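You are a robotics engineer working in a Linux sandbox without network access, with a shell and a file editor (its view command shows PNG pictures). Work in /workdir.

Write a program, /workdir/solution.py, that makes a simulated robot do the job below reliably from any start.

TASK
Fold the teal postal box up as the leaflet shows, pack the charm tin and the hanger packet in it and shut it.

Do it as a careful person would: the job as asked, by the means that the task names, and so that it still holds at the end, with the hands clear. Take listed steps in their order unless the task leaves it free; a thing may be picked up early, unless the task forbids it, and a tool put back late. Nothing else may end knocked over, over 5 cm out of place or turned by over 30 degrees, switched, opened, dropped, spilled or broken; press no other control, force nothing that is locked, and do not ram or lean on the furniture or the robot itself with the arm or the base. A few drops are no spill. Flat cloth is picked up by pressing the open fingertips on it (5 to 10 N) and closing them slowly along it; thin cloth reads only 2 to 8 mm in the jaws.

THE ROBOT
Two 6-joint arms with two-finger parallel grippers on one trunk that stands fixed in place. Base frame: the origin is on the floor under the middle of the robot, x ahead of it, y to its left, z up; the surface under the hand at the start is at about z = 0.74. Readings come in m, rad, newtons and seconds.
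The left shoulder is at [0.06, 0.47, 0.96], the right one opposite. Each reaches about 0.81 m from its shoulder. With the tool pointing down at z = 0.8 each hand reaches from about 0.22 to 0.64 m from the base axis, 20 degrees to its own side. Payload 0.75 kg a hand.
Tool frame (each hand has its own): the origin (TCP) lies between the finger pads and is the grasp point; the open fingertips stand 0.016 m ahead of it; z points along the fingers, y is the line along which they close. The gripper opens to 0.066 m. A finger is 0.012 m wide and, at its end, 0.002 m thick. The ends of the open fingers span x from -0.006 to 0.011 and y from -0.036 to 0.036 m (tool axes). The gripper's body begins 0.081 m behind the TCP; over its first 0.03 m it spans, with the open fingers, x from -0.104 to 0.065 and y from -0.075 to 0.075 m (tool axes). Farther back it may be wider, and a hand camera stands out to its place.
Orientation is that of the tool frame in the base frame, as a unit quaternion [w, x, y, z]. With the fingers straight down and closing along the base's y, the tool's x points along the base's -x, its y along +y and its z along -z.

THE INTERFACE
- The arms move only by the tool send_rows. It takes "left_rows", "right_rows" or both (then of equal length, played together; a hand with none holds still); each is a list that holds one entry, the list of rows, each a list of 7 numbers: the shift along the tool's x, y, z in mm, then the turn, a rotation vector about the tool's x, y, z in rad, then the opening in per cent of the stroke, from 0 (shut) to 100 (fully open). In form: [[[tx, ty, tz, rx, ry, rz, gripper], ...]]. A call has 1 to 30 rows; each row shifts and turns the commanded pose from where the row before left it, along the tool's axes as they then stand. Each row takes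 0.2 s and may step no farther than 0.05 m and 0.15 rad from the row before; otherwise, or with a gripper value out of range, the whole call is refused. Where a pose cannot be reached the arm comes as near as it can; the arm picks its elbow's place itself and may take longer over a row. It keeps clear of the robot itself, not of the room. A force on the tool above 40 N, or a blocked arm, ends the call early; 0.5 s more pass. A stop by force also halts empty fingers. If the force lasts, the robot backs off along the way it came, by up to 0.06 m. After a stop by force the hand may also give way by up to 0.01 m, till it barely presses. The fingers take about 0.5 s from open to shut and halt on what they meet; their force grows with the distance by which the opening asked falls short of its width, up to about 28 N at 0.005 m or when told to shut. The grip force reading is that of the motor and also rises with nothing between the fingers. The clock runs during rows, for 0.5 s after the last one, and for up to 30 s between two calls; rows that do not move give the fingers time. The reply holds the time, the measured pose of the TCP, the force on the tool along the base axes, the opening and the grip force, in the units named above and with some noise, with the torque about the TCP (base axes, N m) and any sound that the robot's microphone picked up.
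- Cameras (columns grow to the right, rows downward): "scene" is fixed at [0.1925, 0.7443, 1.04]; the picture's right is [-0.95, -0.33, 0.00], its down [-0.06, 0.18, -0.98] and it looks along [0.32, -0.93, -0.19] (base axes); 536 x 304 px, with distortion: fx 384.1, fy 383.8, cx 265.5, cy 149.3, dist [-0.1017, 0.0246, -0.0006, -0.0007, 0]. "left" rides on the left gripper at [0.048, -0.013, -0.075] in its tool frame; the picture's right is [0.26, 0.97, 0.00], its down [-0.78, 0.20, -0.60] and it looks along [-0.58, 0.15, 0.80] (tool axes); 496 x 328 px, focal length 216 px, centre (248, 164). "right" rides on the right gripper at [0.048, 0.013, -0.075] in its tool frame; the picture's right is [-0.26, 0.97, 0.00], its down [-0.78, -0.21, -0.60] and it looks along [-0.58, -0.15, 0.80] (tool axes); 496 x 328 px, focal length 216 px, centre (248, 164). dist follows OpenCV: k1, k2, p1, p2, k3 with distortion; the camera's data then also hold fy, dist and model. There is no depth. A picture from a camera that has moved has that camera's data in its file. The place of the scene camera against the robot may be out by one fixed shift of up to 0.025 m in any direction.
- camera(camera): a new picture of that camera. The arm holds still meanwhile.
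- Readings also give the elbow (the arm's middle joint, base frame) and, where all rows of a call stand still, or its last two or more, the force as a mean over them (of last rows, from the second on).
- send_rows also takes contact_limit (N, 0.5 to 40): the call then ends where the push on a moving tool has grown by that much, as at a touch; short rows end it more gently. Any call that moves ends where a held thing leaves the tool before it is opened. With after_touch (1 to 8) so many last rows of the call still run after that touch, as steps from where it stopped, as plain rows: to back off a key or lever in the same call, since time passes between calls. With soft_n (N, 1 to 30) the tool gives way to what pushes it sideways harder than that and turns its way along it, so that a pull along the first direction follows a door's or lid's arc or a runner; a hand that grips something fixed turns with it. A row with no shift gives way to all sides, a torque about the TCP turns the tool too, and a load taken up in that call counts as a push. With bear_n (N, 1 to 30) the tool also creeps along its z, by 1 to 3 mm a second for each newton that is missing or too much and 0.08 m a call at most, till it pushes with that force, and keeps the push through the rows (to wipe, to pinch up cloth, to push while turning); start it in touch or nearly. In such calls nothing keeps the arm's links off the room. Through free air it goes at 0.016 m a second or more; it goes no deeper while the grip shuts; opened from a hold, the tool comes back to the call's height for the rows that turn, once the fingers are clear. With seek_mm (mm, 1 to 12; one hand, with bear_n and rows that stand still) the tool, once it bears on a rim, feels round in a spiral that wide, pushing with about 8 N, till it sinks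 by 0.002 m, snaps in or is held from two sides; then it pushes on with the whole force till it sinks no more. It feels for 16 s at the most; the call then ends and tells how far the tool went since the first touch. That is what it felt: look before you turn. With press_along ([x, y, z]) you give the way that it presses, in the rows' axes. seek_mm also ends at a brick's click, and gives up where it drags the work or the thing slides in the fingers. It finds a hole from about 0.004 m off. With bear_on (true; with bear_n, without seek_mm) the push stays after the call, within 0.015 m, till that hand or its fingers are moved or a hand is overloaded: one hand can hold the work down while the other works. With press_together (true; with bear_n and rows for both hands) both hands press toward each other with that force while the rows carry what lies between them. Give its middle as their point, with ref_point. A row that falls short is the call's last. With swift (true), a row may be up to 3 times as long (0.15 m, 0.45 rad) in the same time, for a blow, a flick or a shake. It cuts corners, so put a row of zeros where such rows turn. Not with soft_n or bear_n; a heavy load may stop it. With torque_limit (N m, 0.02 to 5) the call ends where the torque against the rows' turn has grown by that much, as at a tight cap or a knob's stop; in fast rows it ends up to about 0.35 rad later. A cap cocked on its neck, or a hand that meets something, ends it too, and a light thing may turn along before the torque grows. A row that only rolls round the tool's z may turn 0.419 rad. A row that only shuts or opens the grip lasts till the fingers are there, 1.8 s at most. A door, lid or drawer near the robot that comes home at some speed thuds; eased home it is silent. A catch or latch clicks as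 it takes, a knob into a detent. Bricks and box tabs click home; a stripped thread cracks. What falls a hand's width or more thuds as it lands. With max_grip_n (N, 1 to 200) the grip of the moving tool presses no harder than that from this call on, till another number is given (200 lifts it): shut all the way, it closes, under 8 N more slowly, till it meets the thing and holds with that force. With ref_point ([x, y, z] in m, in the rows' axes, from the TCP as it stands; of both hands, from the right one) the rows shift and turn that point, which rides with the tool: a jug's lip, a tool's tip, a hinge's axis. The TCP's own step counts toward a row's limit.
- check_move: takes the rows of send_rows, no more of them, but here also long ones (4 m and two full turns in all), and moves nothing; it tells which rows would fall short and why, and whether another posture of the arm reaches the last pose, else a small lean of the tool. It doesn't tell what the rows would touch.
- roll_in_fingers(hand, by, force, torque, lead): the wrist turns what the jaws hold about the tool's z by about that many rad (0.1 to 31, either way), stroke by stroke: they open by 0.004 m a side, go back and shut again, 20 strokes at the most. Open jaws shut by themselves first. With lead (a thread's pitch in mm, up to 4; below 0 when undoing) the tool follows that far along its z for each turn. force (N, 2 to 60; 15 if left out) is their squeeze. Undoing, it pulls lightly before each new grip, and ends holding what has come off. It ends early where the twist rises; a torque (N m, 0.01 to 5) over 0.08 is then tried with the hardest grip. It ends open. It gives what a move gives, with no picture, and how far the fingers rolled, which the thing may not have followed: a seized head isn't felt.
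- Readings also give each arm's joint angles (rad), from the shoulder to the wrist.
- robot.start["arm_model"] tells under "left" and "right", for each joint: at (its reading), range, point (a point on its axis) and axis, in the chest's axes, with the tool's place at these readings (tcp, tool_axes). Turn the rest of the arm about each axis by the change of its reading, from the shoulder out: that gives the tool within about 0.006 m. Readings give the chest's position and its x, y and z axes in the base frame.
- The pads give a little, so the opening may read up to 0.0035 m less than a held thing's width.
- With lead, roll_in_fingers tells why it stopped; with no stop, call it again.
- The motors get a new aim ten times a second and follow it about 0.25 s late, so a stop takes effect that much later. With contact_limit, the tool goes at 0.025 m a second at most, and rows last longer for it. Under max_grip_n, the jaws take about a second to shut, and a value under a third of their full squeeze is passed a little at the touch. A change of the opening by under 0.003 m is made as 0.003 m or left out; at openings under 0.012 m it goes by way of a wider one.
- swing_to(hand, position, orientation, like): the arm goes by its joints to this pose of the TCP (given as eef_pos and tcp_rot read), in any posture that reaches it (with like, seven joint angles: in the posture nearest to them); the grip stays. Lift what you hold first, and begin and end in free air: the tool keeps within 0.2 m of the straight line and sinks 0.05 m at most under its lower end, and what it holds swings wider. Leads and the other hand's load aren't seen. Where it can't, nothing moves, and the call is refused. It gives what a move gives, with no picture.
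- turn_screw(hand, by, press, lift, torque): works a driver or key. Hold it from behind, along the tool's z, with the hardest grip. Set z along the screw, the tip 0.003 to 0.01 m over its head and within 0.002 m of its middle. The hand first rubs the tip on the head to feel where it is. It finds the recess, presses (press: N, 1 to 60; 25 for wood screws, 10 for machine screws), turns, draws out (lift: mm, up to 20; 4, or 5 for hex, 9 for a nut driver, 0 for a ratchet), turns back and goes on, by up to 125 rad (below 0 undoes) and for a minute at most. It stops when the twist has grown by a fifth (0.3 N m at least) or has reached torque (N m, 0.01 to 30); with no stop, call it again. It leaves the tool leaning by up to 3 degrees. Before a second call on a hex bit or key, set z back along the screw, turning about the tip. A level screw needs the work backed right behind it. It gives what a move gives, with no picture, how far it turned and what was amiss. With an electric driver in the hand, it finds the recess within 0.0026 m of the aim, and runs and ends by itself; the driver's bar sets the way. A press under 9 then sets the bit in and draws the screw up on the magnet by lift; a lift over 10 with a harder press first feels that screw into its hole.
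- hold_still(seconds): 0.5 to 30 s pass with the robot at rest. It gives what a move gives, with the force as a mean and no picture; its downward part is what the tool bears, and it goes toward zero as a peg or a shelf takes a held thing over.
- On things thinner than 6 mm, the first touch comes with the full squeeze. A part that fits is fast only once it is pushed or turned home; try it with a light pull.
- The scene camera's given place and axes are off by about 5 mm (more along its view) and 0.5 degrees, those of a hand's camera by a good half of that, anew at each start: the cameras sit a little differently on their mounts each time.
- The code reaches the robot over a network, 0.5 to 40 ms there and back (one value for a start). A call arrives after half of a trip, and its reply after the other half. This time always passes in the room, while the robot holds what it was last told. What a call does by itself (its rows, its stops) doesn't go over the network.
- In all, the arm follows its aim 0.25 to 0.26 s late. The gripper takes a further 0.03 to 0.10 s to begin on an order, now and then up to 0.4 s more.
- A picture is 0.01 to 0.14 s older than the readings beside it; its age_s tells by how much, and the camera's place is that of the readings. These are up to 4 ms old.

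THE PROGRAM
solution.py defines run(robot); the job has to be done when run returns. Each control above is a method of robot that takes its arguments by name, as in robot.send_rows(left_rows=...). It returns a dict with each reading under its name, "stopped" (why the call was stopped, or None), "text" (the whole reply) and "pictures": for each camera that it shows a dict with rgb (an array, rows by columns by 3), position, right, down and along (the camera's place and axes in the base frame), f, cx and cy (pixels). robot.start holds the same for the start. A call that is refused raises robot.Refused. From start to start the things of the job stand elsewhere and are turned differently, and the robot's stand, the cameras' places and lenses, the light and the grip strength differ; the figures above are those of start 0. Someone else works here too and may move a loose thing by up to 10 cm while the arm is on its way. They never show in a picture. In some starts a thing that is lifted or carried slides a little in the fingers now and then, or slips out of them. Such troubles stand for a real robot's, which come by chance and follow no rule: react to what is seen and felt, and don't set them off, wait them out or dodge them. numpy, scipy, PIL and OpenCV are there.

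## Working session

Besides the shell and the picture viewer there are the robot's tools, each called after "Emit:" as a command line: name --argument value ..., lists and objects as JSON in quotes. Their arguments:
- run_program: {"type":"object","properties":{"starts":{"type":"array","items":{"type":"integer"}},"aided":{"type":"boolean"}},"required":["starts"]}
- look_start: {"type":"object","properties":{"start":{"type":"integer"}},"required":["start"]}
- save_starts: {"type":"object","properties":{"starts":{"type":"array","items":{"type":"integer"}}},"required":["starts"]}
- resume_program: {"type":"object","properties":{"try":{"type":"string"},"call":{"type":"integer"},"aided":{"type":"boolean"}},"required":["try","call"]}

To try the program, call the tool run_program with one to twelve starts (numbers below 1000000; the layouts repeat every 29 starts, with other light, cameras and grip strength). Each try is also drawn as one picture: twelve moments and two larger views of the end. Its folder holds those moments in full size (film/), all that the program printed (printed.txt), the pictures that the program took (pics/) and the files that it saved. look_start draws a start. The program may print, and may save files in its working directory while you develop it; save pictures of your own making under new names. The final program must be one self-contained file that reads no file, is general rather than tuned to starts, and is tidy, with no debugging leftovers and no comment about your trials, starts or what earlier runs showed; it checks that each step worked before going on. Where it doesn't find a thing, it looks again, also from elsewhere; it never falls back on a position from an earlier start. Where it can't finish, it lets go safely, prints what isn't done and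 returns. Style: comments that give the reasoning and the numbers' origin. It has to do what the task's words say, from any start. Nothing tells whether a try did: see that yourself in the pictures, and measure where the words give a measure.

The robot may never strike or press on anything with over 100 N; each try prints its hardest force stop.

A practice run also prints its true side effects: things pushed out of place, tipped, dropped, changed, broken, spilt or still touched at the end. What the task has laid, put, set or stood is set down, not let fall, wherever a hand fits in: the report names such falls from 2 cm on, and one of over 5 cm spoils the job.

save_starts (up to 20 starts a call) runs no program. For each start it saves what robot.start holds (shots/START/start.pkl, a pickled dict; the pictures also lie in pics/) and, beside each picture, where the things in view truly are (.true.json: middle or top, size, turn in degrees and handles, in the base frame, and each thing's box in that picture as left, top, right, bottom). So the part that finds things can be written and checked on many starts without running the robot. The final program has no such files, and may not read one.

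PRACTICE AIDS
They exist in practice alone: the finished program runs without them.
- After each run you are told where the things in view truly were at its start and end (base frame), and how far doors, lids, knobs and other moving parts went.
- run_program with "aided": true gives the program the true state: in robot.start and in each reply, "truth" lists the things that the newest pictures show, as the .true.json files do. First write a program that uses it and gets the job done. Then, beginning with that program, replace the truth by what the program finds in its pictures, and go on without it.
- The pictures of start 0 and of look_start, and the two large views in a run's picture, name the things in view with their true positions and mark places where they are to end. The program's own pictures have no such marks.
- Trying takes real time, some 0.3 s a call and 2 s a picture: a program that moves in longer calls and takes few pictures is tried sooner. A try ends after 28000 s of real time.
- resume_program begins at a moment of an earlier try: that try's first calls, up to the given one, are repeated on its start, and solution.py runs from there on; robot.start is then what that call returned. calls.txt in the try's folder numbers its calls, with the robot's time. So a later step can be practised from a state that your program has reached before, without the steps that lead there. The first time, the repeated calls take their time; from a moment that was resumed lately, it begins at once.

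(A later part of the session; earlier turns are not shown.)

```bash
cd /workdir; cat src/c_see.py
```

```text
# ---------------------------------------------------------------- pictures
def sample(image, xy):
    return ndimage.map_coordinates(image, [xy[..., 1], xy[..., 0]], order=1, cval=np.nan)


class View:
    """One picture with the readings that belong to it."""

    def __init__(self, camera, picture, reading):
        self.camera = camera
        self.rgb = np.asarray(picture["rgb"])
        self.size = self.rgb.shape[1::-1]
        self.focal = vec(picture["f"], picture.get("fy", picture["f"]))
        self.centre = vec(picture["cx"], picture["cy"])
        self.dist = np.asarray(picture.get("dist", np.zeros(5)), float)
        axes = np.column_stack([picture["right"], picture["down"], picture["along"]])
        self.given = np.array(picture["position"], float), Rotation.from_matrix(axes).as_matrix()
        self.arms = {h: (np.array(reading[h + "_eef_pos"]), from_quat(reading[h + "_tcp_rot"]),
                         np.delete(reading[h + "_joint angles"], 2), reading[h + "_grip_width"]) for h in HANDS}
        self.smooth = smooth = cv2.GaussianBlur(self.rgb.astype(np.float32), (0, 0), 0.6)
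        self.light = smooth.sum(-1)
        self.teal = (smooth[..., 1] + 0.5 * smooth[..., 2] - 1.5 * smooth[..., 0]) / (self.light + 30)
        self.t, self.R = self.given
        self.slip, self.grids = np.zeros(6), {}

    def project(self, points, t=None, R=None):
        q = (points - (self.t if t is None else t)) @ (self.R if R is None else R)
        xy = q[..., :2] / np.maximum(q[..., 2:], 1e-3)
        if self.dist.any():
            k1, k2, p1, p2, _ = self.dist
            x, y = xy[..., 0], xy[..., 1]
            r2 = np.minimum(x * x + y * y, 1.5)
            k = 1 + k1 * r2 + k2 * r2 * r2
            xy = np.stack([x * k + 2 * p1 * x * y + p2 * (r2 + 2 * x * x),
                           y * k + p1 * (r2 + 2 * y * y) + 2 * p2 * x * y], -1)
        return xy * self.focal + self.centre

    def rays(self, pixels):
        seen = (np.asarray(pixels, float) - self.centre) / self.focal
        xy = seen
        for _ in range(5 if self.dist.any() else 0):
            r2 = (xy * xy).sum(-1, keepdims=True)
            xy = seen / (1 + self.dist[0] * r2 + self.dist[1] * r2 * r2)
        return np.concatenate([xy, np.ones_like(xy[..., :1])], -1) @ self.R.T

    def agreement(self, frames, stride=1):
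        """Draw the box into the picture and add up, over the pixels that come out teal, how teal they are."""
        if stride not in self.grids:
            pixels = np.mgrid[:self.size[1]:stride, :self.size[0]:stride][::-1].transpose(1, 2, 0)
            vote = np.clip((self.teal - 0.11) / 0.1, -np.clip((self.light - 100) / 100, 0, 1), 1) * self.free
            self.grids[stride] = np.float32(self.rays(pixels) @ self.R).transpose(2, 0, 1).copy(), vote[::stride, ::stride]
        rays, vote = self.grids[stride]
        nearest, teal = np.zeros(vote.shape, np.float32), np.zeros(vote.shape, bool)
        for name, (R, t) in frames.items():
            xy = self.project(t + PANELS[name].corners @ R.T)
            low, high = (np.clip(end / stride, 0, 1000).astype(int) for end in (xy.min(0) - 4, xy.max(0) + 6))
            part = np.s_[low[1]:high[1], low[0]:high[0]]
            near, face = PANELS[name].strike(self.R.T @ R, (t - self.t) @ self.R, 0, rays[:, part[0], part[1]])
            np.copyto(teal[part], face, where=near > nearest[part])
            np.maximum(nearest[part], near, out=nearest[part])
        return vote[teal].sum() * stride ** 2


def nominal_mount(hand):
    s = -SIGN[hand]
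    along = unit(vec(-0.5762, s * 0.153, 0.8028))
    right = vec(s * 0.2563, 0.9666, 0)
    right = unit(right - along * (right @ along))
    return vec(0.048, -s * 0.0125, -0.075), np.column_stack([right, np.cross(along, right), along])


def find_step(image, xy, normal, reach, usable=None, rising=False):
    """Strongest fall of image along each normal within reach px: offset, size, level before and after."""
    ks = np.arange(-reach - 2.0, reach + 2.01, 0.5)
    line = xy[:, None] + normal[:, None] * ks[None, :, None]
    values = sample(image, line) * (-1 if rising else 1)
    if usable is not None:
        values[~(sample(usable, line) > 0.99)] = np.nan
    fall = np.nan_to_num(values[:, :-8] - values[:, 8:])
    j = (fall * (1 - 0.25 * np.abs(ks[4:-4]) / reach)).argmax(1)
    part = np.take_along_axis(values, j[:, None] + np.arange(9), 1)
    size = np.nan_to_num(part[:, 0] - part[:, -1])
    share = np.clip((part - part[:, -1:]) / np.maximum(size, 1e-6)[:, None], 0, 1)
    offset = ks[j] + 0.5 * (share.sum(1) - 0.5)
    size[np.isnan(offset)] = 0
    return np.nan_to_num(offset), size, np.nan_to_num(part[:, 0]), np.nan_to_num(part[:, -1])


class Eyes:
    """Joint offsets and camera mounts of this start, and the fit of the box model to pictures."""
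    ARM = {"left": 0, "right": 12}
    SCENE, COUNT = 24, 30

    def __init__(self):
        self.x, self.mean = np.zeros((2, self.COUNT))
        arm = np.r_[np.radians([2, 1, 1, 5, 2, 3]), [0.003] * 3, [0.004] * 3]
        self.info = np.diag(1 / np.r_[arm, arm, [0.015] * 3, [0.008] * 3] ** 2)

    def offsets(self, hand):
        return self.x[self.ARM[hand]:][:6]

    def mount(self, hand):
        t, R = nominal_mount(hand)
        x = self.x[self.ARM[hand] + 6:][:6]
        return t + x[:3], expm(x[3:]) @ R

    def true_pose(self, hand, p, R, q):
        p0, R0 = fk(hand, q)
        p1, R1 = fk(hand, q + self.offsets(hand))
        turn = R1 @ R0.T
        return p1 + turn @ (p - p0), turn @ R

    def place(self, view):
        """Set the view's camera pose; return how it shifts and turns with each unknown (6 x COUNT)."""
        J = np.zeros((6, self.COUNT))
        if view.camera == "scene":
            x = self.x[self.SCENE:]
            t, R = view.given[0] + x[:3], expm(x[3:]) @ view.given[1]
            J[:, self.SCENE:] = np.eye(6)
        else:
            h, i = view.camera, self.ARM[view.camera]
            p, Rt = self.true_pose(h, *view.arms[h][:3])
            tm, Rm = self.mount(h)
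            t, R = p + Rt @ tm, Rt @ Rm
            _, _, axes, points = fk(h, view.arms[h][2] + self.offsets(h), True)
            J[:3, i:i + 6], J[3:, i:i + 6] = np.cross(axes, t - points).T, axes.T
            J[:3, i + 6:i + 9], J[3:, i + 9:i + 12] = Rt, Rt
        view.t, view.R = t + view.slip[:3], expm(view.slip[3:]) @ R
        return J

    def mask(self, view):
        """1 where the picture isn't covered by the robot's own fingers or hands."""
        self.place(view)
        free = np.ones(view.rgb.shape[:2], np.float32)
        for h in HANDS:
            p, R = self.true_pose(h, *view.arms[h][:3])
            parts = [finger(view.arms[h][3], s, True) for s in (-1, 1)]
            if h != view.camera:
                parts += HAND_BODY
            for part in parts:
                if h == view.camera:
                    tm, Rm = self.mount(h)
                    hulls = [view.project(part[k], tm, Rm) for k in (slice(0, 8), slice(4, 12), slice(8, 16))]
                    grow = 3
                else:
                    world = p + part @ R.T
                    if ((world - view.t) @ view.R[:, 2]).min() < 0.01:
                        continue
                    hulls, grow = [view.project(world)], 5
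                for xy in hulls:
                    hull = cv2.convexHull(np.clip(xy, -5000, 5000).round().astype(np.int32))
                    cv2.fillConvexPoly(free, hull, 0)
                    cv2.polylines(free, [hull], True, 0, grow)
        view.free = free

    def fit_mount(self, hand, views):
        """The fingers' dark outline tells where the camera sits on its hand."""
        i = self.ARM[hand] + 6
        prior = np.diag(self.info)[i:i + 6].copy()
        for reach in (16, 10, 6, 4, 3, 3):
            t, R = self.mount(hand)
            rows, errors = [], []
            for view in views:
                bright = np.log(view.light + 30)
                for side in (-1, 1):
                    corners = finger(view.arms[hand][3], side)
                    xy = view.project(corners, t, R)
                    hull = cv2.convexHull(xy.astype(np.float32), returnPoints=False)[:, 0]
                    for a, b in np.sort(np.column_stack([hull, np.roll(hull, -1)])):
                        if a > 3 or np.linalg.norm(xy[a] - xy[b]) < 5:
                            continue
                        s = np.linspace(0.25, 0.75, 4) if b < 4 else np.linspace(0.03, 0.85, 10)
                        points = corners[a] + np.outer(s, corners[b] - corners[a])
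                        n = unit((xy[b] - xy[a])[::-1] * [1, -1])
                        n = np.tile(n * np.sign(n @ (xy[a] - xy.mean(0))), (len(s), 1))
                        at = view.project(points, t, R)
                        rough, size, _, _ = find_step(bright, at, n, reach, rising=True)
                        fine = find_step(view.light, at + n * rough[:, None], n, 1, rising=True)[0]
                        g = pixel_gradient(view, points, n, t, R)
                        rows.append(-np.hstack([g, np.cross(points - t, g)])[size > 0.6])
                        errors.append((rough + fine)[size > 0.6])
            A, e = np.vstack(rows), np.concatenate(errors)
            step = np.zeros(6)
            for _ in range(6):
                w = 1 / (1 + ((e - A @ step) / max(0.5, reach / 5)) ** 2) / len(views) / 0.3
                H = (A.T * w) @ A
                step = np.linalg.solve(H + np.diag(prior), (A.T * w) @ e - prior * self.x[i:i + 6])
            self.x[i:i + 6] += step
        self.info[i:i + 6, i:i + 6] += H
        self.mean[i:i + 6] = self.x[i:i + 6]

    def outline(self, view, box, reach):
        """Compare the box's edges with the picture: offsets in px and their derivatives. Across each edge the model
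        gives a profile of teal and not teal (a step, or a brown rim on teal), which is slid along the picture's."""
        frames = box.frames()
        Rs, ts = (np.array([f[i] for f in frames.values()])[EDGE_PANEL] for i in (0, 1))
        points, along, jut = (np.einsum("nij,nj->ni", Rs, local) for local in (EDGE_POINT, EDGE_ALONG, EDGE_JUT))
        points += ts
        xy = view.project(points)
        k = np.flatnonzero(((points - view.t) @ view.R[:, 2] > 0.02) & (sample(view.free, xy) > 0.99))
        sight = points[k] - view.t
        sight -= Rs[k, :, 2] * np.sign((sight * Rs[k, :, 2]).sum(1))[:, None] * CARD / 2
        k = k[cast(frames, view.t, sight)[0] < 1 + 0.003 / np.linalg.norm(sight, axis=1)]
        n = (view.project(points[k] + along[k] * 1e-3) - xy[k])[:, ::-1] * [1, -1]
        n /= np.linalg.norm(n, axis=1)[:, None] + 1e-12

        def across(half):
            return xy[k, None] + n[:, None] * np.arange(-half, half + 0.1, 0.5)[:, None]

        model = ndimage.gaussian_filter1d(cast(frames, view.t, view.rays(across(4)))[1] * 1.0, 2.0, mode="nearest")
        keep = (np.ptp(model[:, 3:-3], axis=1) > 0.3) & (sample(view.free, across(6)[:, ::6]) > 0.99).all(1)
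        keep &= ((sample(view.light, across(4)) < 110) * model).sum(1) < 2
        k, n, model = k[keep], n[keep], model[keep]
        line = across(4.5 + reach)
        seen = sliding_window_view(np.where(sample(view.free, line) > 0.99, sample(view.teal, line), np.nan), 17, axis=1)
        shape = model - model.mean(1, keepdims=True)
        gain = np.nan_to_num(np.einsum("nij,nj->ni", seen, shape) / (shape ** 2).sum(1, keepdims=True))
        shifts = np.arange(-reach, reach + 0.1, 0.5)
        i, j = np.arange(len(k)), (gain[:, 1:-1] * (1 - 0.25 * np.abs(shifts) / reach)).argmax(1) + 1
        before, best, after = gain[i, j - 1], gain[i, j], gain[i, j + 1]
        offset = shifts[j - 1] + np.clip(0.25 * (after - before) / np.maximum(2 * best - before - after, 1e-6), -0.5, 0.5)
        level = seen[i, j].mean(1) - best * model.mean(1)
        good = (best > 0.15) & (level < 0.1) & (level + best > 0.12) & (best * shape.std(1) > 0.7 * seen[i, j].std(1))
        g = pixel_gradient(view, points[k], n, view.t, view.R)
        offset -= (g * jut[k]).sum(1)
        view.edges = EDGE_PANEL[k], good & (np.abs(offset) < 1.2), xy[k] + n * offset[:, None]
        k, g = k[good], g[good]
        by_camera = -np.hstack([g, np.cross(points[k] - view.t, g)])
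        by_box = np.zeros((len(k), len(box.x)))
        by_box[:, :3], by_box[:, 3:6] = g, np.cross(points[k] - box.x[:3], g)
        for j, name in enumerate(HINGES):
            R, t = frames[name]
            lever = points[k] - (t + R @ PANELS[name].hinge)
            by_box[:, 6 + j] = np.cross(lever, g) @ (R @ PANELS[name].axis) * MOVES[EDGE_PANEL[k], j]
        return offset[good], by_camera, by_box

    def fit(self, views, box, spread, reaches=(8, 5, 3, 2, 2), slip=(0.0005, 0.0015), learn=False):
        """Fit box (and, with learn, the calibration) to the views; spread: the prior's sigmas for box.x."""
        start, start_x = box.x.copy(), (self.mean if learn else self.x).copy()
        box = box.copy()
        nb, nc = len(box.x), self.COUNT
        prior = np.zeros((nb + nc + 6 * len(views),) * 2)
        prior[:nb, :nb] = np.diag(1 / np.asarray(spread) ** 2)
        prior[nb:nb + nc, nb:nb + nc] = self.info * (1 if learn else 1e6)
        prior[nb + nc:, nb + nc:] = np.diag(np.tile(np.repeat(1 / np.square(slip), 3), len(views)))
        for view in views:
            self.mask(view)
        for reach in reaches:
            blocks, errors = [], []
            for i, view in enumerate(views):
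                J = self.place(view)
                e, by_camera, by_box = self.outline(view, box, reach)
                A = np.zeros((len(e), len(prior)))
                A[:, :nb], A[:, nb:nb + nc] = by_box, by_camera @ J
                A[:, nb + nc + 6 * i:][:, :6] = by_camera
                blocks.append(A)
                errors.append(e)
            A, e = np.vstack(blocks), np.concatenate(errors)
            now = np.concatenate([box.x - start, self.x - start_x] + [view.slip for view in views])
            step = np.zeros(len(prior))
            for scale in np.array([1.5, 1, 0.6, 0.4, 0.3]) * max(reach, 2):
                w = 1 / (1 + ((e - A @ step) / scale) ** 2) ** 2
                H = (A.T * w) @ A + prior
                step = np.linalg.solve(H, (A.T * w) @ e - prior @ now)
            box.x += step[:nb]
            self.x += step[nb:nb + nc]
            for i, view in enumerate(views):
                view.slip = view.slip + step[nb + nc + 6 * i:][:6]
        cov = np.linalg.inv(H)
        box.sigma = np.sqrt(np.diag(cov)[:nb])
        for view in views:
            self.place(view)
            self.outline(view, box, 2)
        panels, matched = (np.concatenate([view.edges[i] for view in views]) for i in (0, 1))
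        box.match = matched.sum() / max(1, len(matched))
        box.matches = {name: (matched[panels == k].sum() + 3) / ((panels == k).sum() + 3) for k, name in enumerate(PANELS)}
        return box


def pixel_gradient(view, points, normals, t, R):
    """How many px each point's image moves along its normal for a metre of the point's motion."""
    base = view.project(points, t, R)
    return np.column_stack([((view.project(points + d * 1e-4, t, R) - base) * normals).sum(1) for d in np.eye(3)]) * 1e4


def spread(shift=0.003, yaw=1.0, others=0.01, **creases):
    """Prior sigmas: metres for the place on the table, degrees for yaw and creases."""
    return np.r_[shift, shift, 1e-4, 1e-3, 1e-3, np.radians([yaw] + [creases.get(n, others) for n in HINGES])]
```

```bash
cd /workdir; cat src/c_table.py src/e_room.py; cat tmp/ev.py
```

```text
# ---------------------------------------------------------------- what lies on the table
THING_HEIGHT = 0.017


def _round(radius):
    return np.array([(np.cos(a), np.sin(a)) for a in np.linspace(0, 2 * np.pi, 24, endpoint=False)]) * radius


class Thing:
    """The tin or the packet: the lines on its top, its width in the fingers, and where its foot was last seen."""

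    def __init__(self, name, width, lines):
        self.name, self.width, self.lines, self.round = name, width, lines, len(lines[0]) > 4
        self.radius = np.linalg.norm(lines[0], axis=1).max()
        self.place, self.turn = None, 0.0

    def outline(self, place, turn):
        corners = np.pad(self.lines[0], ((0, 0), (0, 1)))
        return place + np.vstack([corners + (np.roll(corners, 1, 0) - corners) * s for s in np.arange(0, 1, 0.2)]) @ rz(turn).T

    def gap(self, points):
        off = points - self.place
        aside = cKDTree(self.outline(0, self.turn)[:, :2]).query(off[:, :2])[0]
        aside[np.hypot(off[:, 0], off[:, 1]) < self.width / 2] = 0
        return np.hypot(aside, np.maximum(off[:, 2] - THING_HEIGHT, 0)).min()


def things_to_pack():
    return [Thing("charm tin", 0.050, [_round(0.0245), _round(0.019)]),
            Thing("hanger packet", 0.036, [np.array([(-1, -1), (1, -1), (1, 1), (-1, 1)]) * (0.026, 0.0175)])]


class Plan:
    """A level square of cells onto which pictures are laid."""

    def __init__(self, centre, half, cell, z):
        gx, gy = np.meshgrid(*(c + np.arange(-int(h / cell), int(h / cell) + 1) * cell for c, h in zip(centre, np.broadcast_to(half, 2))))
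        self.points, self.cell = np.stack([gx, gy, np.full_like(gx, z)], -1), cell

    def lay(self, view, image):
        """The image's values at the cells; NaN where the view doesn't show them."""
        xy = view.project(self.points).astype(np.float32)
        shown = cv2.remap(view.free, xy, None, cv2.INTER_LINEAR) > 0.99
        shown &= ((self.points - view.t) @ view.R[:, 2] > 0.02) & (self.points[..., 0] > STAND[0])
        values = cv2.remap(image, xy, None, cv2.INTER_LINEAR)
        values[~shown] = np.nan
        return values

    def colour_steps(self, view, blur):
        """How brightness, red against blue and green against both change from cell to cell along x and y."""
        mix = np.array([[0.1, 0.1, 0.1], [1, 0, -1], [-1.2, 2, -0.8]], np.float32)
        colour = cv2.GaussianBlur(self.lay(view, np.log(view.smooth + 8) @ mix.T), (5, 5), blur)
        return np.stack(np.gradient(colour, axis=(1, 0)), -1)

    def best_fit(self, evidence, shapes):
        """Slide each (turn, shape) over the evidence: the best score, its place and turn."""
        best = -np.inf, None, None
        for turn, shape in shapes:
            scores = cv2.matchTemplate(evidence.astype(np.float32), shape.astype(np.float32), cv2.TM_CCORR)
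            _, score, _, (i, j) = cv2.minMaxLoc(scores)
            if score > best[0]:
                best = score, self.points[j + len(shape) // 2, i + len(shape) // 2], turn
        return best

    def pixels(self, corners, turn, size):
        """Corners turned about the middle of a template, in OpenCV's sixteenths of a cell."""
        return ((corners[:, :2] @ rz(turn)[:2, :2].T / self.cell + size) * 16).round().astype(np.int32)


def mean_of(layers, weights=None):
    """Mean over the views that show a cell; 0 where none does."""
    layers = np.array(layers)
    weights = np.ones(len(layers)) if weights is None else np.asarray(weights)
    known = ~np.isnan(layers) * weights.reshape(-1, *[1] * (layers.ndim - 1))
    return (np.nan_to_num(layers) * known).sum(0) / np.maximum(known.sum(0), 1e-9)


def search_blank(views, near=None, radius=0.25, turns=range(0, 360, 4)):
    """Lay the shape of the panels that lie flat over the teal in the pictures: (score, Box)."""
    plan = Plan((0.4, 0) if near is None else near.x, radius + 0.24, 0.004, TABLE + CARD)
    votes = [np.where(v.teal > 0.17, 1, np.where(v.light > 150, -1, np.nan)).astype(np.float32) for v in views]
    evidence = mean_of([plan.lay(view, vote) for view, vote in zip(views, votes)])
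    flat = [p for n, p in PANELS.items() if near is None or all(abs(near[m]) < 20 for m in lineage(n))]

    def shape(turn):
        image = np.zeros((121, 121), np.float32)
        for panel in flat:
            cv2.fillConvexPoly(image, plan.pixels(panel.corners, turn, 60), 1, shift=4)
        return turn, image / image.sum()

    score, place, turn = plan.best_fit(evidence, map(shape, np.radians(turns) + (0 if near is None else near.x[5])))
    return score, Box(*place[:2], turn)


def search_thing(thing, views, centre, half, allowed, z=TABLE):
    """Lay the lines of the thing's top over the edges in the pictures: (score, foot point, turn)."""
    plan = Plan(centre, np.add(half, 0.033), 0.0015, z + THING_HEIGHT)
    layers = []
    for view in views:
        steps = plan.colour_steps(view, 0.7) * [[3], [1], [1]]
        xx, yy, xy = (steps[..., 0] ** 2).sum(-1), (steps[..., 1] ** 2).sum(-1), steps.prod(-1).sum(-1)
        layers.append(np.dstack([np.dstack([xx - yy, 2 * xy]) / (xx + yy + 0.03 ** 2)[..., None],
                                 plan.lay(view, view.teal) > 0.17]))
        layers[-1][np.isnan(xx)] = np.nan
    evidence = mean_of(layers)
    evidence[~allowed(plan.points)] = 0, 0, 1

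    def shape(turn):
        image = np.zeros((45, 45, 3), np.float32)
        for corners in thing.lines:
            xy = plan.pixels(corners, turn, 22)
            for a, b in zip(xy, np.roll(xy, 1, 0)):
                twice = 2 * np.arctan2(*(b - a)[::-1])
                cv2.line(image, tuple(a), tuple(b), (-np.cos(twice), -np.sin(twice), 0), 1, shift=4)
        inside = cv2.fillConvexPoly(np.zeros((45, 45)), plan.pixels(thing.lines[0] * 0.8, turn, 22), 1, shift=4)
        image /= np.linalg.norm(image, axis=-1).sum()
        image[..., 2] = -inside / inside.sum()
        return turn, image

    turns = [0] if thing.round else range(0, 180, 3 if np.max(half) < 0.05 else 12)
    score, place, turn = plan.best_fit(evidence, map(shape, np.radians(turns)))
    return score, place - Z * THING_HEIGHT, turn


class Site:
    """The table's near, left and right edges and the leaflet's foot, each as (outward direction, distance)."""

    def __init__(self, views, box):
        centre = box.at(0, 42, 0)
        plan = Plan(centre, 0.7, 0.005, TABLE)
        steps = mean_of([plan.colour_steps(view, 1.0) for view in views])
        steps[cv2.dilate(np.uint8(mean_of([plan.lay(v, v.teal) for v in views]) > 0.1), np.ones((5, 5))) > 0] = 0
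        steps = (steps / np.sqrt((steps ** 2).sum((2, 3), keepdims=True) + 0.02 ** 2)).astype(np.float32)

        def line(heading, length, paler=False):
            """The straight colour step of this length that stands out most, going this way from the blank."""
            n = rot(Z, heading)[:, 0]
            across = cv2.warpAffine((steps @ n[:2]).astype(np.float32), cv2.getRotationMatrix2D((140, 140), heading, 1), (281, 281))
            along = ndimage.uniform_filter1d(across, int(length / plan.cell), axis=0)[95:186, 160:]
            strength = (-along[..., 1] if paler else np.linalg.norm(along, axis=-1)).max(0)
            first = (strength > 0.75 * strength.max()).argmax()
            first += strength[first:first + 3].argmax()
            return strength[first], n, n @ centre + (20 + first) * plan.cell

        self.edges = max(([line(heading + side, 0.4) for side in (90, 180, 270)] for heading in range(-56, 57, 2)),
                         key=lambda lines: sum(strength for strength, _, _ in lines))
        heading = np.degrees(np.arctan2(*-self.edges[1][1][1::-1]))
        self.leaflet = max((line(heading + turn, 0.42, True) for turn in range(-16, 17, 2)), key=lambda found: found[0])

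    def inside(self, points):
        """How far the points lie inside the table's edges and the leaflet's foot."""
        return np.min([d - points @ n for _, n, d in self.edges + [self.leaflet]], axis=0)

    def gap_to_leaflet(self, points):
        _, n, d = self.leaflet
        height = points[..., 2] - TABLE
        return np.maximum((d + 0.34 * height - points @ n) * 0.94, height - 0.265).min()


# ---------------------------------------------------------------- room to move
LIMITS = np.array([[-3.05, -1.82, 0.035, -3.05, 0.2, -3.05], [3.05, 1.22, 3.1, 3.05, 2.2, 3.05]])
STAND = 0.165, 0.835


def hand_points(pose, width):
    return pose[0] + np.vstack([BODY_SKIN, finger_skin(width)]) @ pose[1].T


def gap_to_box(points, box, skip=()):
    gaps = [1.0]
    for name, (R, t) in box.frames().items():
        if name in skip:
            continue
        panel, q = PANELS[name], (points - t) @ R
        aside = (q @ panel.normals.T - (panel.normals * panel.corners).sum(1)).max(1)
        gaps.append(np.hypot(np.maximum(aside, 0), q[:, 2]).min() - CARD / 2)
    return min(gaps)


def gap_to_stand(points):
    return np.maximum(points[:, 0] - STAND[0], points[:, 2] - STAND[1]).min()


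def joint_margin(hand, pose):
    """Least distance of a joint from its end in rad; a nearly stretched arm counts as one at its end."""
    q, reach = ik(hand, *pose)
    return min((q - LIMITS[0]).min(), (LIMITS[1] - q).min(), (UPPER + FORE - reach) * 10)


def gap_between(points, others):
    return cKDTree(others).query(points)[0].min()


def touching(box, name, point, R, width, sides):
    """The tool pose in which these fingers touch the panel's outer face, their tip over point (u, v)."""
    panel, (A, t) = PANELS[name], box.frames()[name]
    p = tip_pose(box.on(name, *point), R, width, sides[0] if len(sides) == 1 else 0)[0]
    q = (p + finger_skin(width, sides, 0.0015) @ R.T - t) @ A
    over = (q @ panel.normals.T <= (panel.normals * panel.corners).sum(1)).all(1)
    return p - A[:, 2] * (q[over, 2].max() + CARD / 2), R
from t2 import *
import time,os
def calibrate(run):
    f='/workdir/tmp/cal_%s.pkl'%run
    first=entries(run)[0][0][0]
    vs=load(run,range(first)); ov=vs[:9]; close=[v for v in vs[9:25]]
    eyes=Eyes()
    for h in HANDS: eyes.fit_mount(h,[v for v in ov if v.camera==h])
    for v in ov: eyes.mask(v)
    box=eyes.fit(ov,search_blank(ov)[1],spread(0.02,5),(25,18,12,8),(0.004,0.02),True)
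    box=eyes.fit(ov,box,spread(0.02,5),learn=True); m1=box.match
    box=eyes.fit(ov+close,box,spread(0.02,5),(18,12,8,5,3,2,2),learn=True)
    print(run,'match %.2f %.2f'%(m1,box.match),(box.x[:2]-ov[0].tb.x[:2])*1e3,np.degrees(eyes.offsets('left')),np.degrees(eyes.offsets('right')),np.degrees(close[-1].ex[:6]*0+load(run,[first])[0].ex[:6]))
    return eyes,box
def evaluate(run,lo=0,hi=99,pick=None,eyes=None):
    E=entries(run)
    if eyes is None: eyes,box=calibrate(run)
    else: box=B(E[0][1])
    for i,(ns,p,t) in enumerate(E):
        if i>=hi: break
        if i<lo: box=B(t); continue
        p,t=B(p),B(t); vs=load(run,ns if pick is None else [ns[k] for k in pick])
        for v in vs: eyes.mask(v)
        t0=time.time(); box=read_box(eyes,vs,box,p)
        print(i,'%.1fs m%.2f'%(time.time()-t0,box.match),(box.x[:2]-t.x[:2])*1e3,'%.1f'%np.degrees(wrap(box.x[5]-t.x[5])),' '.join('%s %.0f/%.0f'%(n,box[n],t[n]) for n in HINGES if abs(box[n]-t[n])>3),'|',' '.join('%s:%.1f'%(n,m) for n,m in box.matches.items() if m<.5))
    return box,vs
if __name__=='__main__':
    evaluate(sys.argv[1],*map(int,sys.argv[2:]))
```

```bash
cd /workdir; cat src/h_shift.py src/i_pack.py
```

```text
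# ---------------------------------------------------------------- sliding the box about
def _press_places():
    places = {("base", 0, -10), ("back", 0, 80), ("lid", 0, 165)}
    for s, tag in ((1, "R"), (-1, "L")):
        places |= {("fear" + tag, s * 96, -72), ("bear" + tag, s * 96, 72), ("wing" + tag, s * 87, 150),
                   ("inner", s * 40, -118), ("flap", s * 40, 206)}
    return sorted(places)


DRAG = {h: frame(vec(0.1, SIGN[h] * 0.5, -1), x=vec(-1, -SIGN[h], 0)) for h in HANDS}


class Sliding(Work):
    def way_to(self, goal):
        """The blank's poses on the way to goal. It turns about its own middle and keeps off the leaflet's foot."""
        turn = wrap(goal.x[5] - self.box.x[5])
        start, end = self.box.at(0, 42, 0), goal.at(0, 42, 0)
        count = int(max(np.linalg.norm(end - start) / 0.03, abs(turn) / 0.17)) + 1
        stages = [self.box]
        for s in np.arange(1, count + 1) / count:
            stage = self.box.copy()
            stage.x[5] += turn * s
            stage.x[:2] += (start + (end - start) * s - stage.at(0, 42, 0))[:2]
            stage.x[:2] -= self.site.leaflet[1][:2] * max(0, 0.012 - self.site.gap_to_leaflet(stage.corners()))
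            stages.append(stage)
        return stages

    def plan_slide(self, stages):
        """The two places to bear on that take the blank farthest along its way, and that part of the way."""
        flat = self.flat_panels()
        places = [(u, v) for name, u, v in _press_places() if name in flat]
        reach = {}
        for h, place in product(HANDS, places):
            reach[h, place] = 0
            for stage in stages:
                point = stage.at(*place, 2.8)
                if point[0] < 0.28 or self.site.inside(point) < 0.015 \
                        or self.clearance(h, [(tip_pose(point, DRAG[h]), stage, 0.0)], flat) < 0.003:
                    break
                reach[h, place] += 1
        best = None
        for pair in permutations(places, 2):
            apart = np.array([stage.at(*pair[0], 0) - stage.at(*pair[1], 0) for stage in stages])
            n = min(reach["left", pair[0]], reach["right", pair[1]], (list(apart[:, 1] > 0.07) + [False]).index(False))
            length = np.linalg.norm(apart[0])
            if n > 1 and length > 0.08 and (best is None or n + length > best[0]):
                best = n + length, dict(zip(HANDS, pair)), stages[:n]
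        if best is None:
            raise Setback("no two places on the blank are in reach")
        return best[1:]

    def slide(self, goal):
        """Drag the blank toward the pose goal with a finger of each hand bearing on it."""
        rig = self.rig
        places, stages = self.plan_slide(self.way_to(goal))
        self.approach({h: tip_pose(self.box.at(*places[h], 2.8), DRAG[h]) for h in HANDS}, dict.fromkeys(HANDS, 0.0))
        for h in HANDS:
            self.press(h, self.box.at(*places[h], 2.8), DRAG[h], 0.0, 9)
        tips = {h: self.box.local(tip_of(rig.pose(h))) for h in HANDS}
        for self.box in stages[1:]:
            ways = {h: tip_pose(self.box.at(*tips[h]), DRAG[h]) for h in HANDS}
            for h in HANDS:
                rig.arms[h].push = -Z * 9 + unit(ways[h][0] - rig.arms[h].aim[0]) * 5
            rig.move(ways, 0.006)
        for h in HANDS:
            rig.arms[h].aim = rig.pose(h)[0], DRAG[h]
            self.release(h, 0.09)

    def handles(self):
        """Upright walls that can be pinched: panel and place on it, in mm."""
        sides = [("side" + tag, (s * 100, 0, 0)) for tag, s in (("R", 1), ("L", -1)) if 75 < self.box["side" + tag] < 110]
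        return [("front", (0, -76, 3.3))] + sides if self.box.rolled() else sides

    def drag(self, goal):
        """Take the box by an upright wall and slide it to the pose goal."""
        rig = self.rig
        way = self.way_to(goal)

        def stage(box, option):
            (name, point), lean, hand, camera = option
            A = box.frames()[name][0]
            R = frame(-rot(A[:, 2], lean) @ A @ PANELS[name].outward, y=camera * A[:, 2])
            return tip_pose(box.on(name, *point), R), box, 0.03

        def judge(option):
            return self.clearance(option[2], [stage(box, option) for box in (way[0], way[-1])], [option[0][0], "top", "inner"])

        option = self.choose(product(self.handles(), (0, 25, -25), (self.front_hand, self.lid_hand), (-1, 1)), judge)
        hand, poses = option[2], [stage(box, option)[0] for box in way]
        self.approach({hand: poses[0]}, {hand: 0.03}, poses)
        rig.move({hand: poses[0]}, 0.012)
        rig.settle(hand, tries=2)
        rig.grip(hand, 0.0, max_grip_n=12)
        rig.move({hand: poses[1:]}, 0.01, 0.05)
        rig.settle(hand, within=0.002, tries=2)
        rig.grip(hand, 0.03)
        self.box = way[-1]
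        self.withdraw(hand)


# ---------------------------------------------------------------- carrying the tin and the packet
def grasp(place, heading, lean):
    """Fingertips 5 mm over a thing's foot; they close across heading, and the hand leans along it."""
    return tip_pose(place + Z * 0.005, rot(Z, heading) @ rot(Y, lean) @ DOWN)


class Packing(Work):
    def plan_carry(self, thing, goals, height, detours=()):
        """Hand, poses from the grasp to the release, and goal for the easiest way that has room."""
        opening = thing.width + 0.008
        headings = range(0, 360, 30) if thing.round else np.degrees(thing.turn) + vec(0, 180)
        flat, options = self.flat_panels(), []

        def room(hand, place, heading, lean, width):
            return min(self.clearance(hand, [(grasp(place, heading, lean), self.box, width)], flat), 0.006)

        for hand, lean in product(HANDS, (0, 12, -12, 22, -22)):
            picks = {h: room(hand, thing.place, h, lean, STROKE) for h in headings}
            if max(picks.values()) < 0:
                continue
            puts = {(k, h): room(hand, goal, h, lean, opening) for k, goal in enumerate(goals) for h in range(0, 360, 30)}
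            for (start, a), ((k, end), b) in product(picks.items(), puts.items()):
                turn = (end - start + 180) % 360 - 180
                if min(a, b) > 0:
                    options.append((abs(lean) / 20 + abs(turn) / 90 + k / 2 - min(a, b) * 500, hand, lean, start, turn, k))

        def stages(option):
            (_, hand, lean, start, turn, k), detour = option
            corners = np.array([thing.place, *detour, goals[k]])
            corners[:, 2] = TABLE + height
            gone = np.r_[0, np.cumsum(np.linalg.norm(np.diff(corners, axis=0), axis=1))] + 1e-6 * np.arange(len(corners))
            stops = np.union1d(gone, np.linspace(0, gone[-1], int(gone[-1] / 0.03 + abs(turn) / 30) + 2))
            places = np.column_stack([np.interp(stops, gone, column) for column in corners.T])
            turns = turn * stops / gone[-1]
            return [(thing.place, 0), *zip(places, turns), (goals[k], turn)]

        def poses(option):
            return [grasp(place, option[0][3] + turn, option[0][2]) for place, turn in stages(option)]

        def judge(option):
            load = np.vstack([thing.outline(place, thing.turn + np.radians(turn)) for place, turn in stages(option)[1:-1]])
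            gap = min(gap_to_box(load, self.box), self.site.gap_to_leaflet(load), gap_to_stand(load)) - 0.003
            return gap - 0.01 if gap < 0 else min(gap, self.clearance(option[0][1], [(p, self.box, opening) for p in poses(option)], flat))

        best = self.choose(product(sorted(options)[:40], [(), *detours]), judge, 0.002)
        return best[0][1], poses(best), goals[best[0][5]], np.radians(best[0][4])

    def hover(self, hand, poses, width):
        rig, (p, R) = self.rig, poses[0]
        high = vec(*p[:2], max(p[2] + 0.07, self.box.corners()[:, 2].max() + 0.04))
        rig.travel({hand: (high, R), self.other(hand): self.idle(self.other(hand), poses)}, {hand: width})
        rig.move({hand: (p + Z * 0.07, R)})

    def holds(self, hand, thing):
        if not -0.005 < self.rig.width(hand) - thing.width < 0.004:
            raise Setback("the %s isn't in the fingers" % thing.name)

    def set_down(self, hand, thing, pose):
        rig, (p, R) = self.rig, pose
        rig.settle(hand, tries=1)
        rig.move({hand: (p + Z * 0.008, R)}, 0.006)
        rig.move({hand: (p - Z * 0.001, R)}, 0.002)
        self.note("put", [hand])
        rig.grip(hand, thing.width + 0.008)

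    def carry(self, thing, goals, height, detours=()):
        """Take the thing and set it down on one of the goals."""
        rig, self.carried = self.rig, thing
        hand, poses, goal, turn = self.plan_carry(thing, goals, height, detours)
        self.hover(hand, poses, STROKE)
        was, was_turned = thing.place, thing.turn
        self.spot(thing, hand)
        change = wrap(2 * (thing.turn - was_turned)) / 2
        if np.linalg.norm(thing.place - was) > 0.015 or abs(change) > 0.3:
            raise Setback("the %s has been moved" % thing.name)
        p, R = tip_pose(thing.place + Z * 0.005, rz(change) @ poses[0][1])
        rig.move({hand: (p + Z * 0.02, R)}, 0.012)
        rig.settle(hand, tries=2)
        rig.move({hand: (p + Z * 0.005, R)}, 0.004)
        if rig.error(hand)[2] > 0.004:
            raise Setback("a finger has come down on the %s" % thing.name)
        rig.move({hand: (p, R)}, 0.004)
        self.note("at", [hand])
        rig.grip(hand, 0.0, max_grip_n=8)
        self.holds(hand, thing)
        self.note("got %.1f" % (rig.width(hand) * 1000), [hand])
        thing.place = None
        try:
            rig.move({hand: poses[1]}, 0.008)
            rig.move({hand: poses[2:-1]}, 0.012, 0.08)
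        except Stopped:
            self.holds(hand, thing)
            gone = 1 + np.argmin([np.linalg.norm(pose[0] - rig.pose(hand)[0]) for pose in poses[1:-1]])
            rig.move({hand: poses[gone:0:-1]}, 0.012, 0.08)
            self.set_down(hand, thing, (p, R))
            raise
        self.holds(hand, thing)
        self.set_down(hand, thing, poses[-1])
        thing.place, thing.turn = goal, thing.turn + turn
        p, R = poses[-1]
        rig.move({hand: (p + Z * 0.05, R)}, 0.008)
        rig.move({hand: (p + Z * 0.07, R)}, widths={hand: STROKE}, rows=2)
        self.carried = None
        self.spot(thing, hand)
        self.withdraw(hand)

    def in_the_way(self, points, stages):
        """How far the points lie inside the ground that the blank sweeps over and that the hands need."""
        x, y = points[..., 0], self.flip * (points[..., 1] - self.middle)
        depth = np.maximum(np.min([x - 0.22, 0.52 - x, y + 0.18, 0.19 - y], axis=0), np.min([x - 0.29, 0.48 - x, y, 0.32 - y], axis=0))
        for stage in stages:
            u, v, _ = np.moveaxis(stage.local(points), -1, 0) / 1000
            depth = np.maximum(depth, np.min([0.116 - abs(u), v + 0.137, 0.222 - v, (0.288 - abs(u) - abs(v - 0.042) * 1.15) * 0.66], axis=0))
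        return depth

    def park(self, thing, stages):
        """Move the thing to the nearest spot of the table where it is out of the way."""
        spots = Plan((0.4, 0), (0.18, 0.44), 0.01, TABLE).points.reshape(-1, 3)
        free = np.minimum(-self.in_the_way(spots, stages) - 0.012, self.site.inside(spots) - 0.012) - thing.radius
        for other in self.things:
            if other is not thing and other.place is not None:
                free = np.minimum(free, np.linalg.norm(spots - other.place, axis=1) - 0.095)
        cost = np.linalg.norm(spots - thing.place, axis=1) - 30 * np.minimum(free, 0.003)
        goals = []
        for spot in spots[np.argsort(cost)[:300]]:
            if len(goals) < 4 and all(np.linalg.norm(spot - goal) > 0.06 for goal in goals):
                goals.append(spot)
        self.carry(thing, goals, max(0.028, min(self.box.corners()[:, 2].max() - TABLE + 0.011, 0.051)))

    def packed(self, thing, box=None):
        if thing.place is None:
            return False
        a, v, _ = np.abs((box or self.box).local(thing.outline(thing.place, thing.turn))).max(0)
        return a < 68 and v < 40

    def unpacked(self):
        """What is still to be packed; a thing that is lost comes first, since it may lie where the other one is to go."""
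        return sorted((thing for thing in self.things if not self.packed(thing)), key=lambda thing: thing.place is not None)

    def pack(self, thing):
        """Set the thing on the box's floor, in the half that the other one leaves free."""
        if self.packed(thing):
            return
        inside = [self.local(t.place)[0] for t in self.things if t is not thing and self.packed(t)]
        goals = [self.at(a, 1.5, 2.8) for a in (-31, 31) if all(a * b < 0 for b in inside)]
        behind = max(self.local(thing.place)[1], 60)
        detours = [(self.at(a, behind, 0), self.at(a, 15, 0)) for a in (-120, 120)]
        self.carry(thing, goals, 0.051, detours)
```

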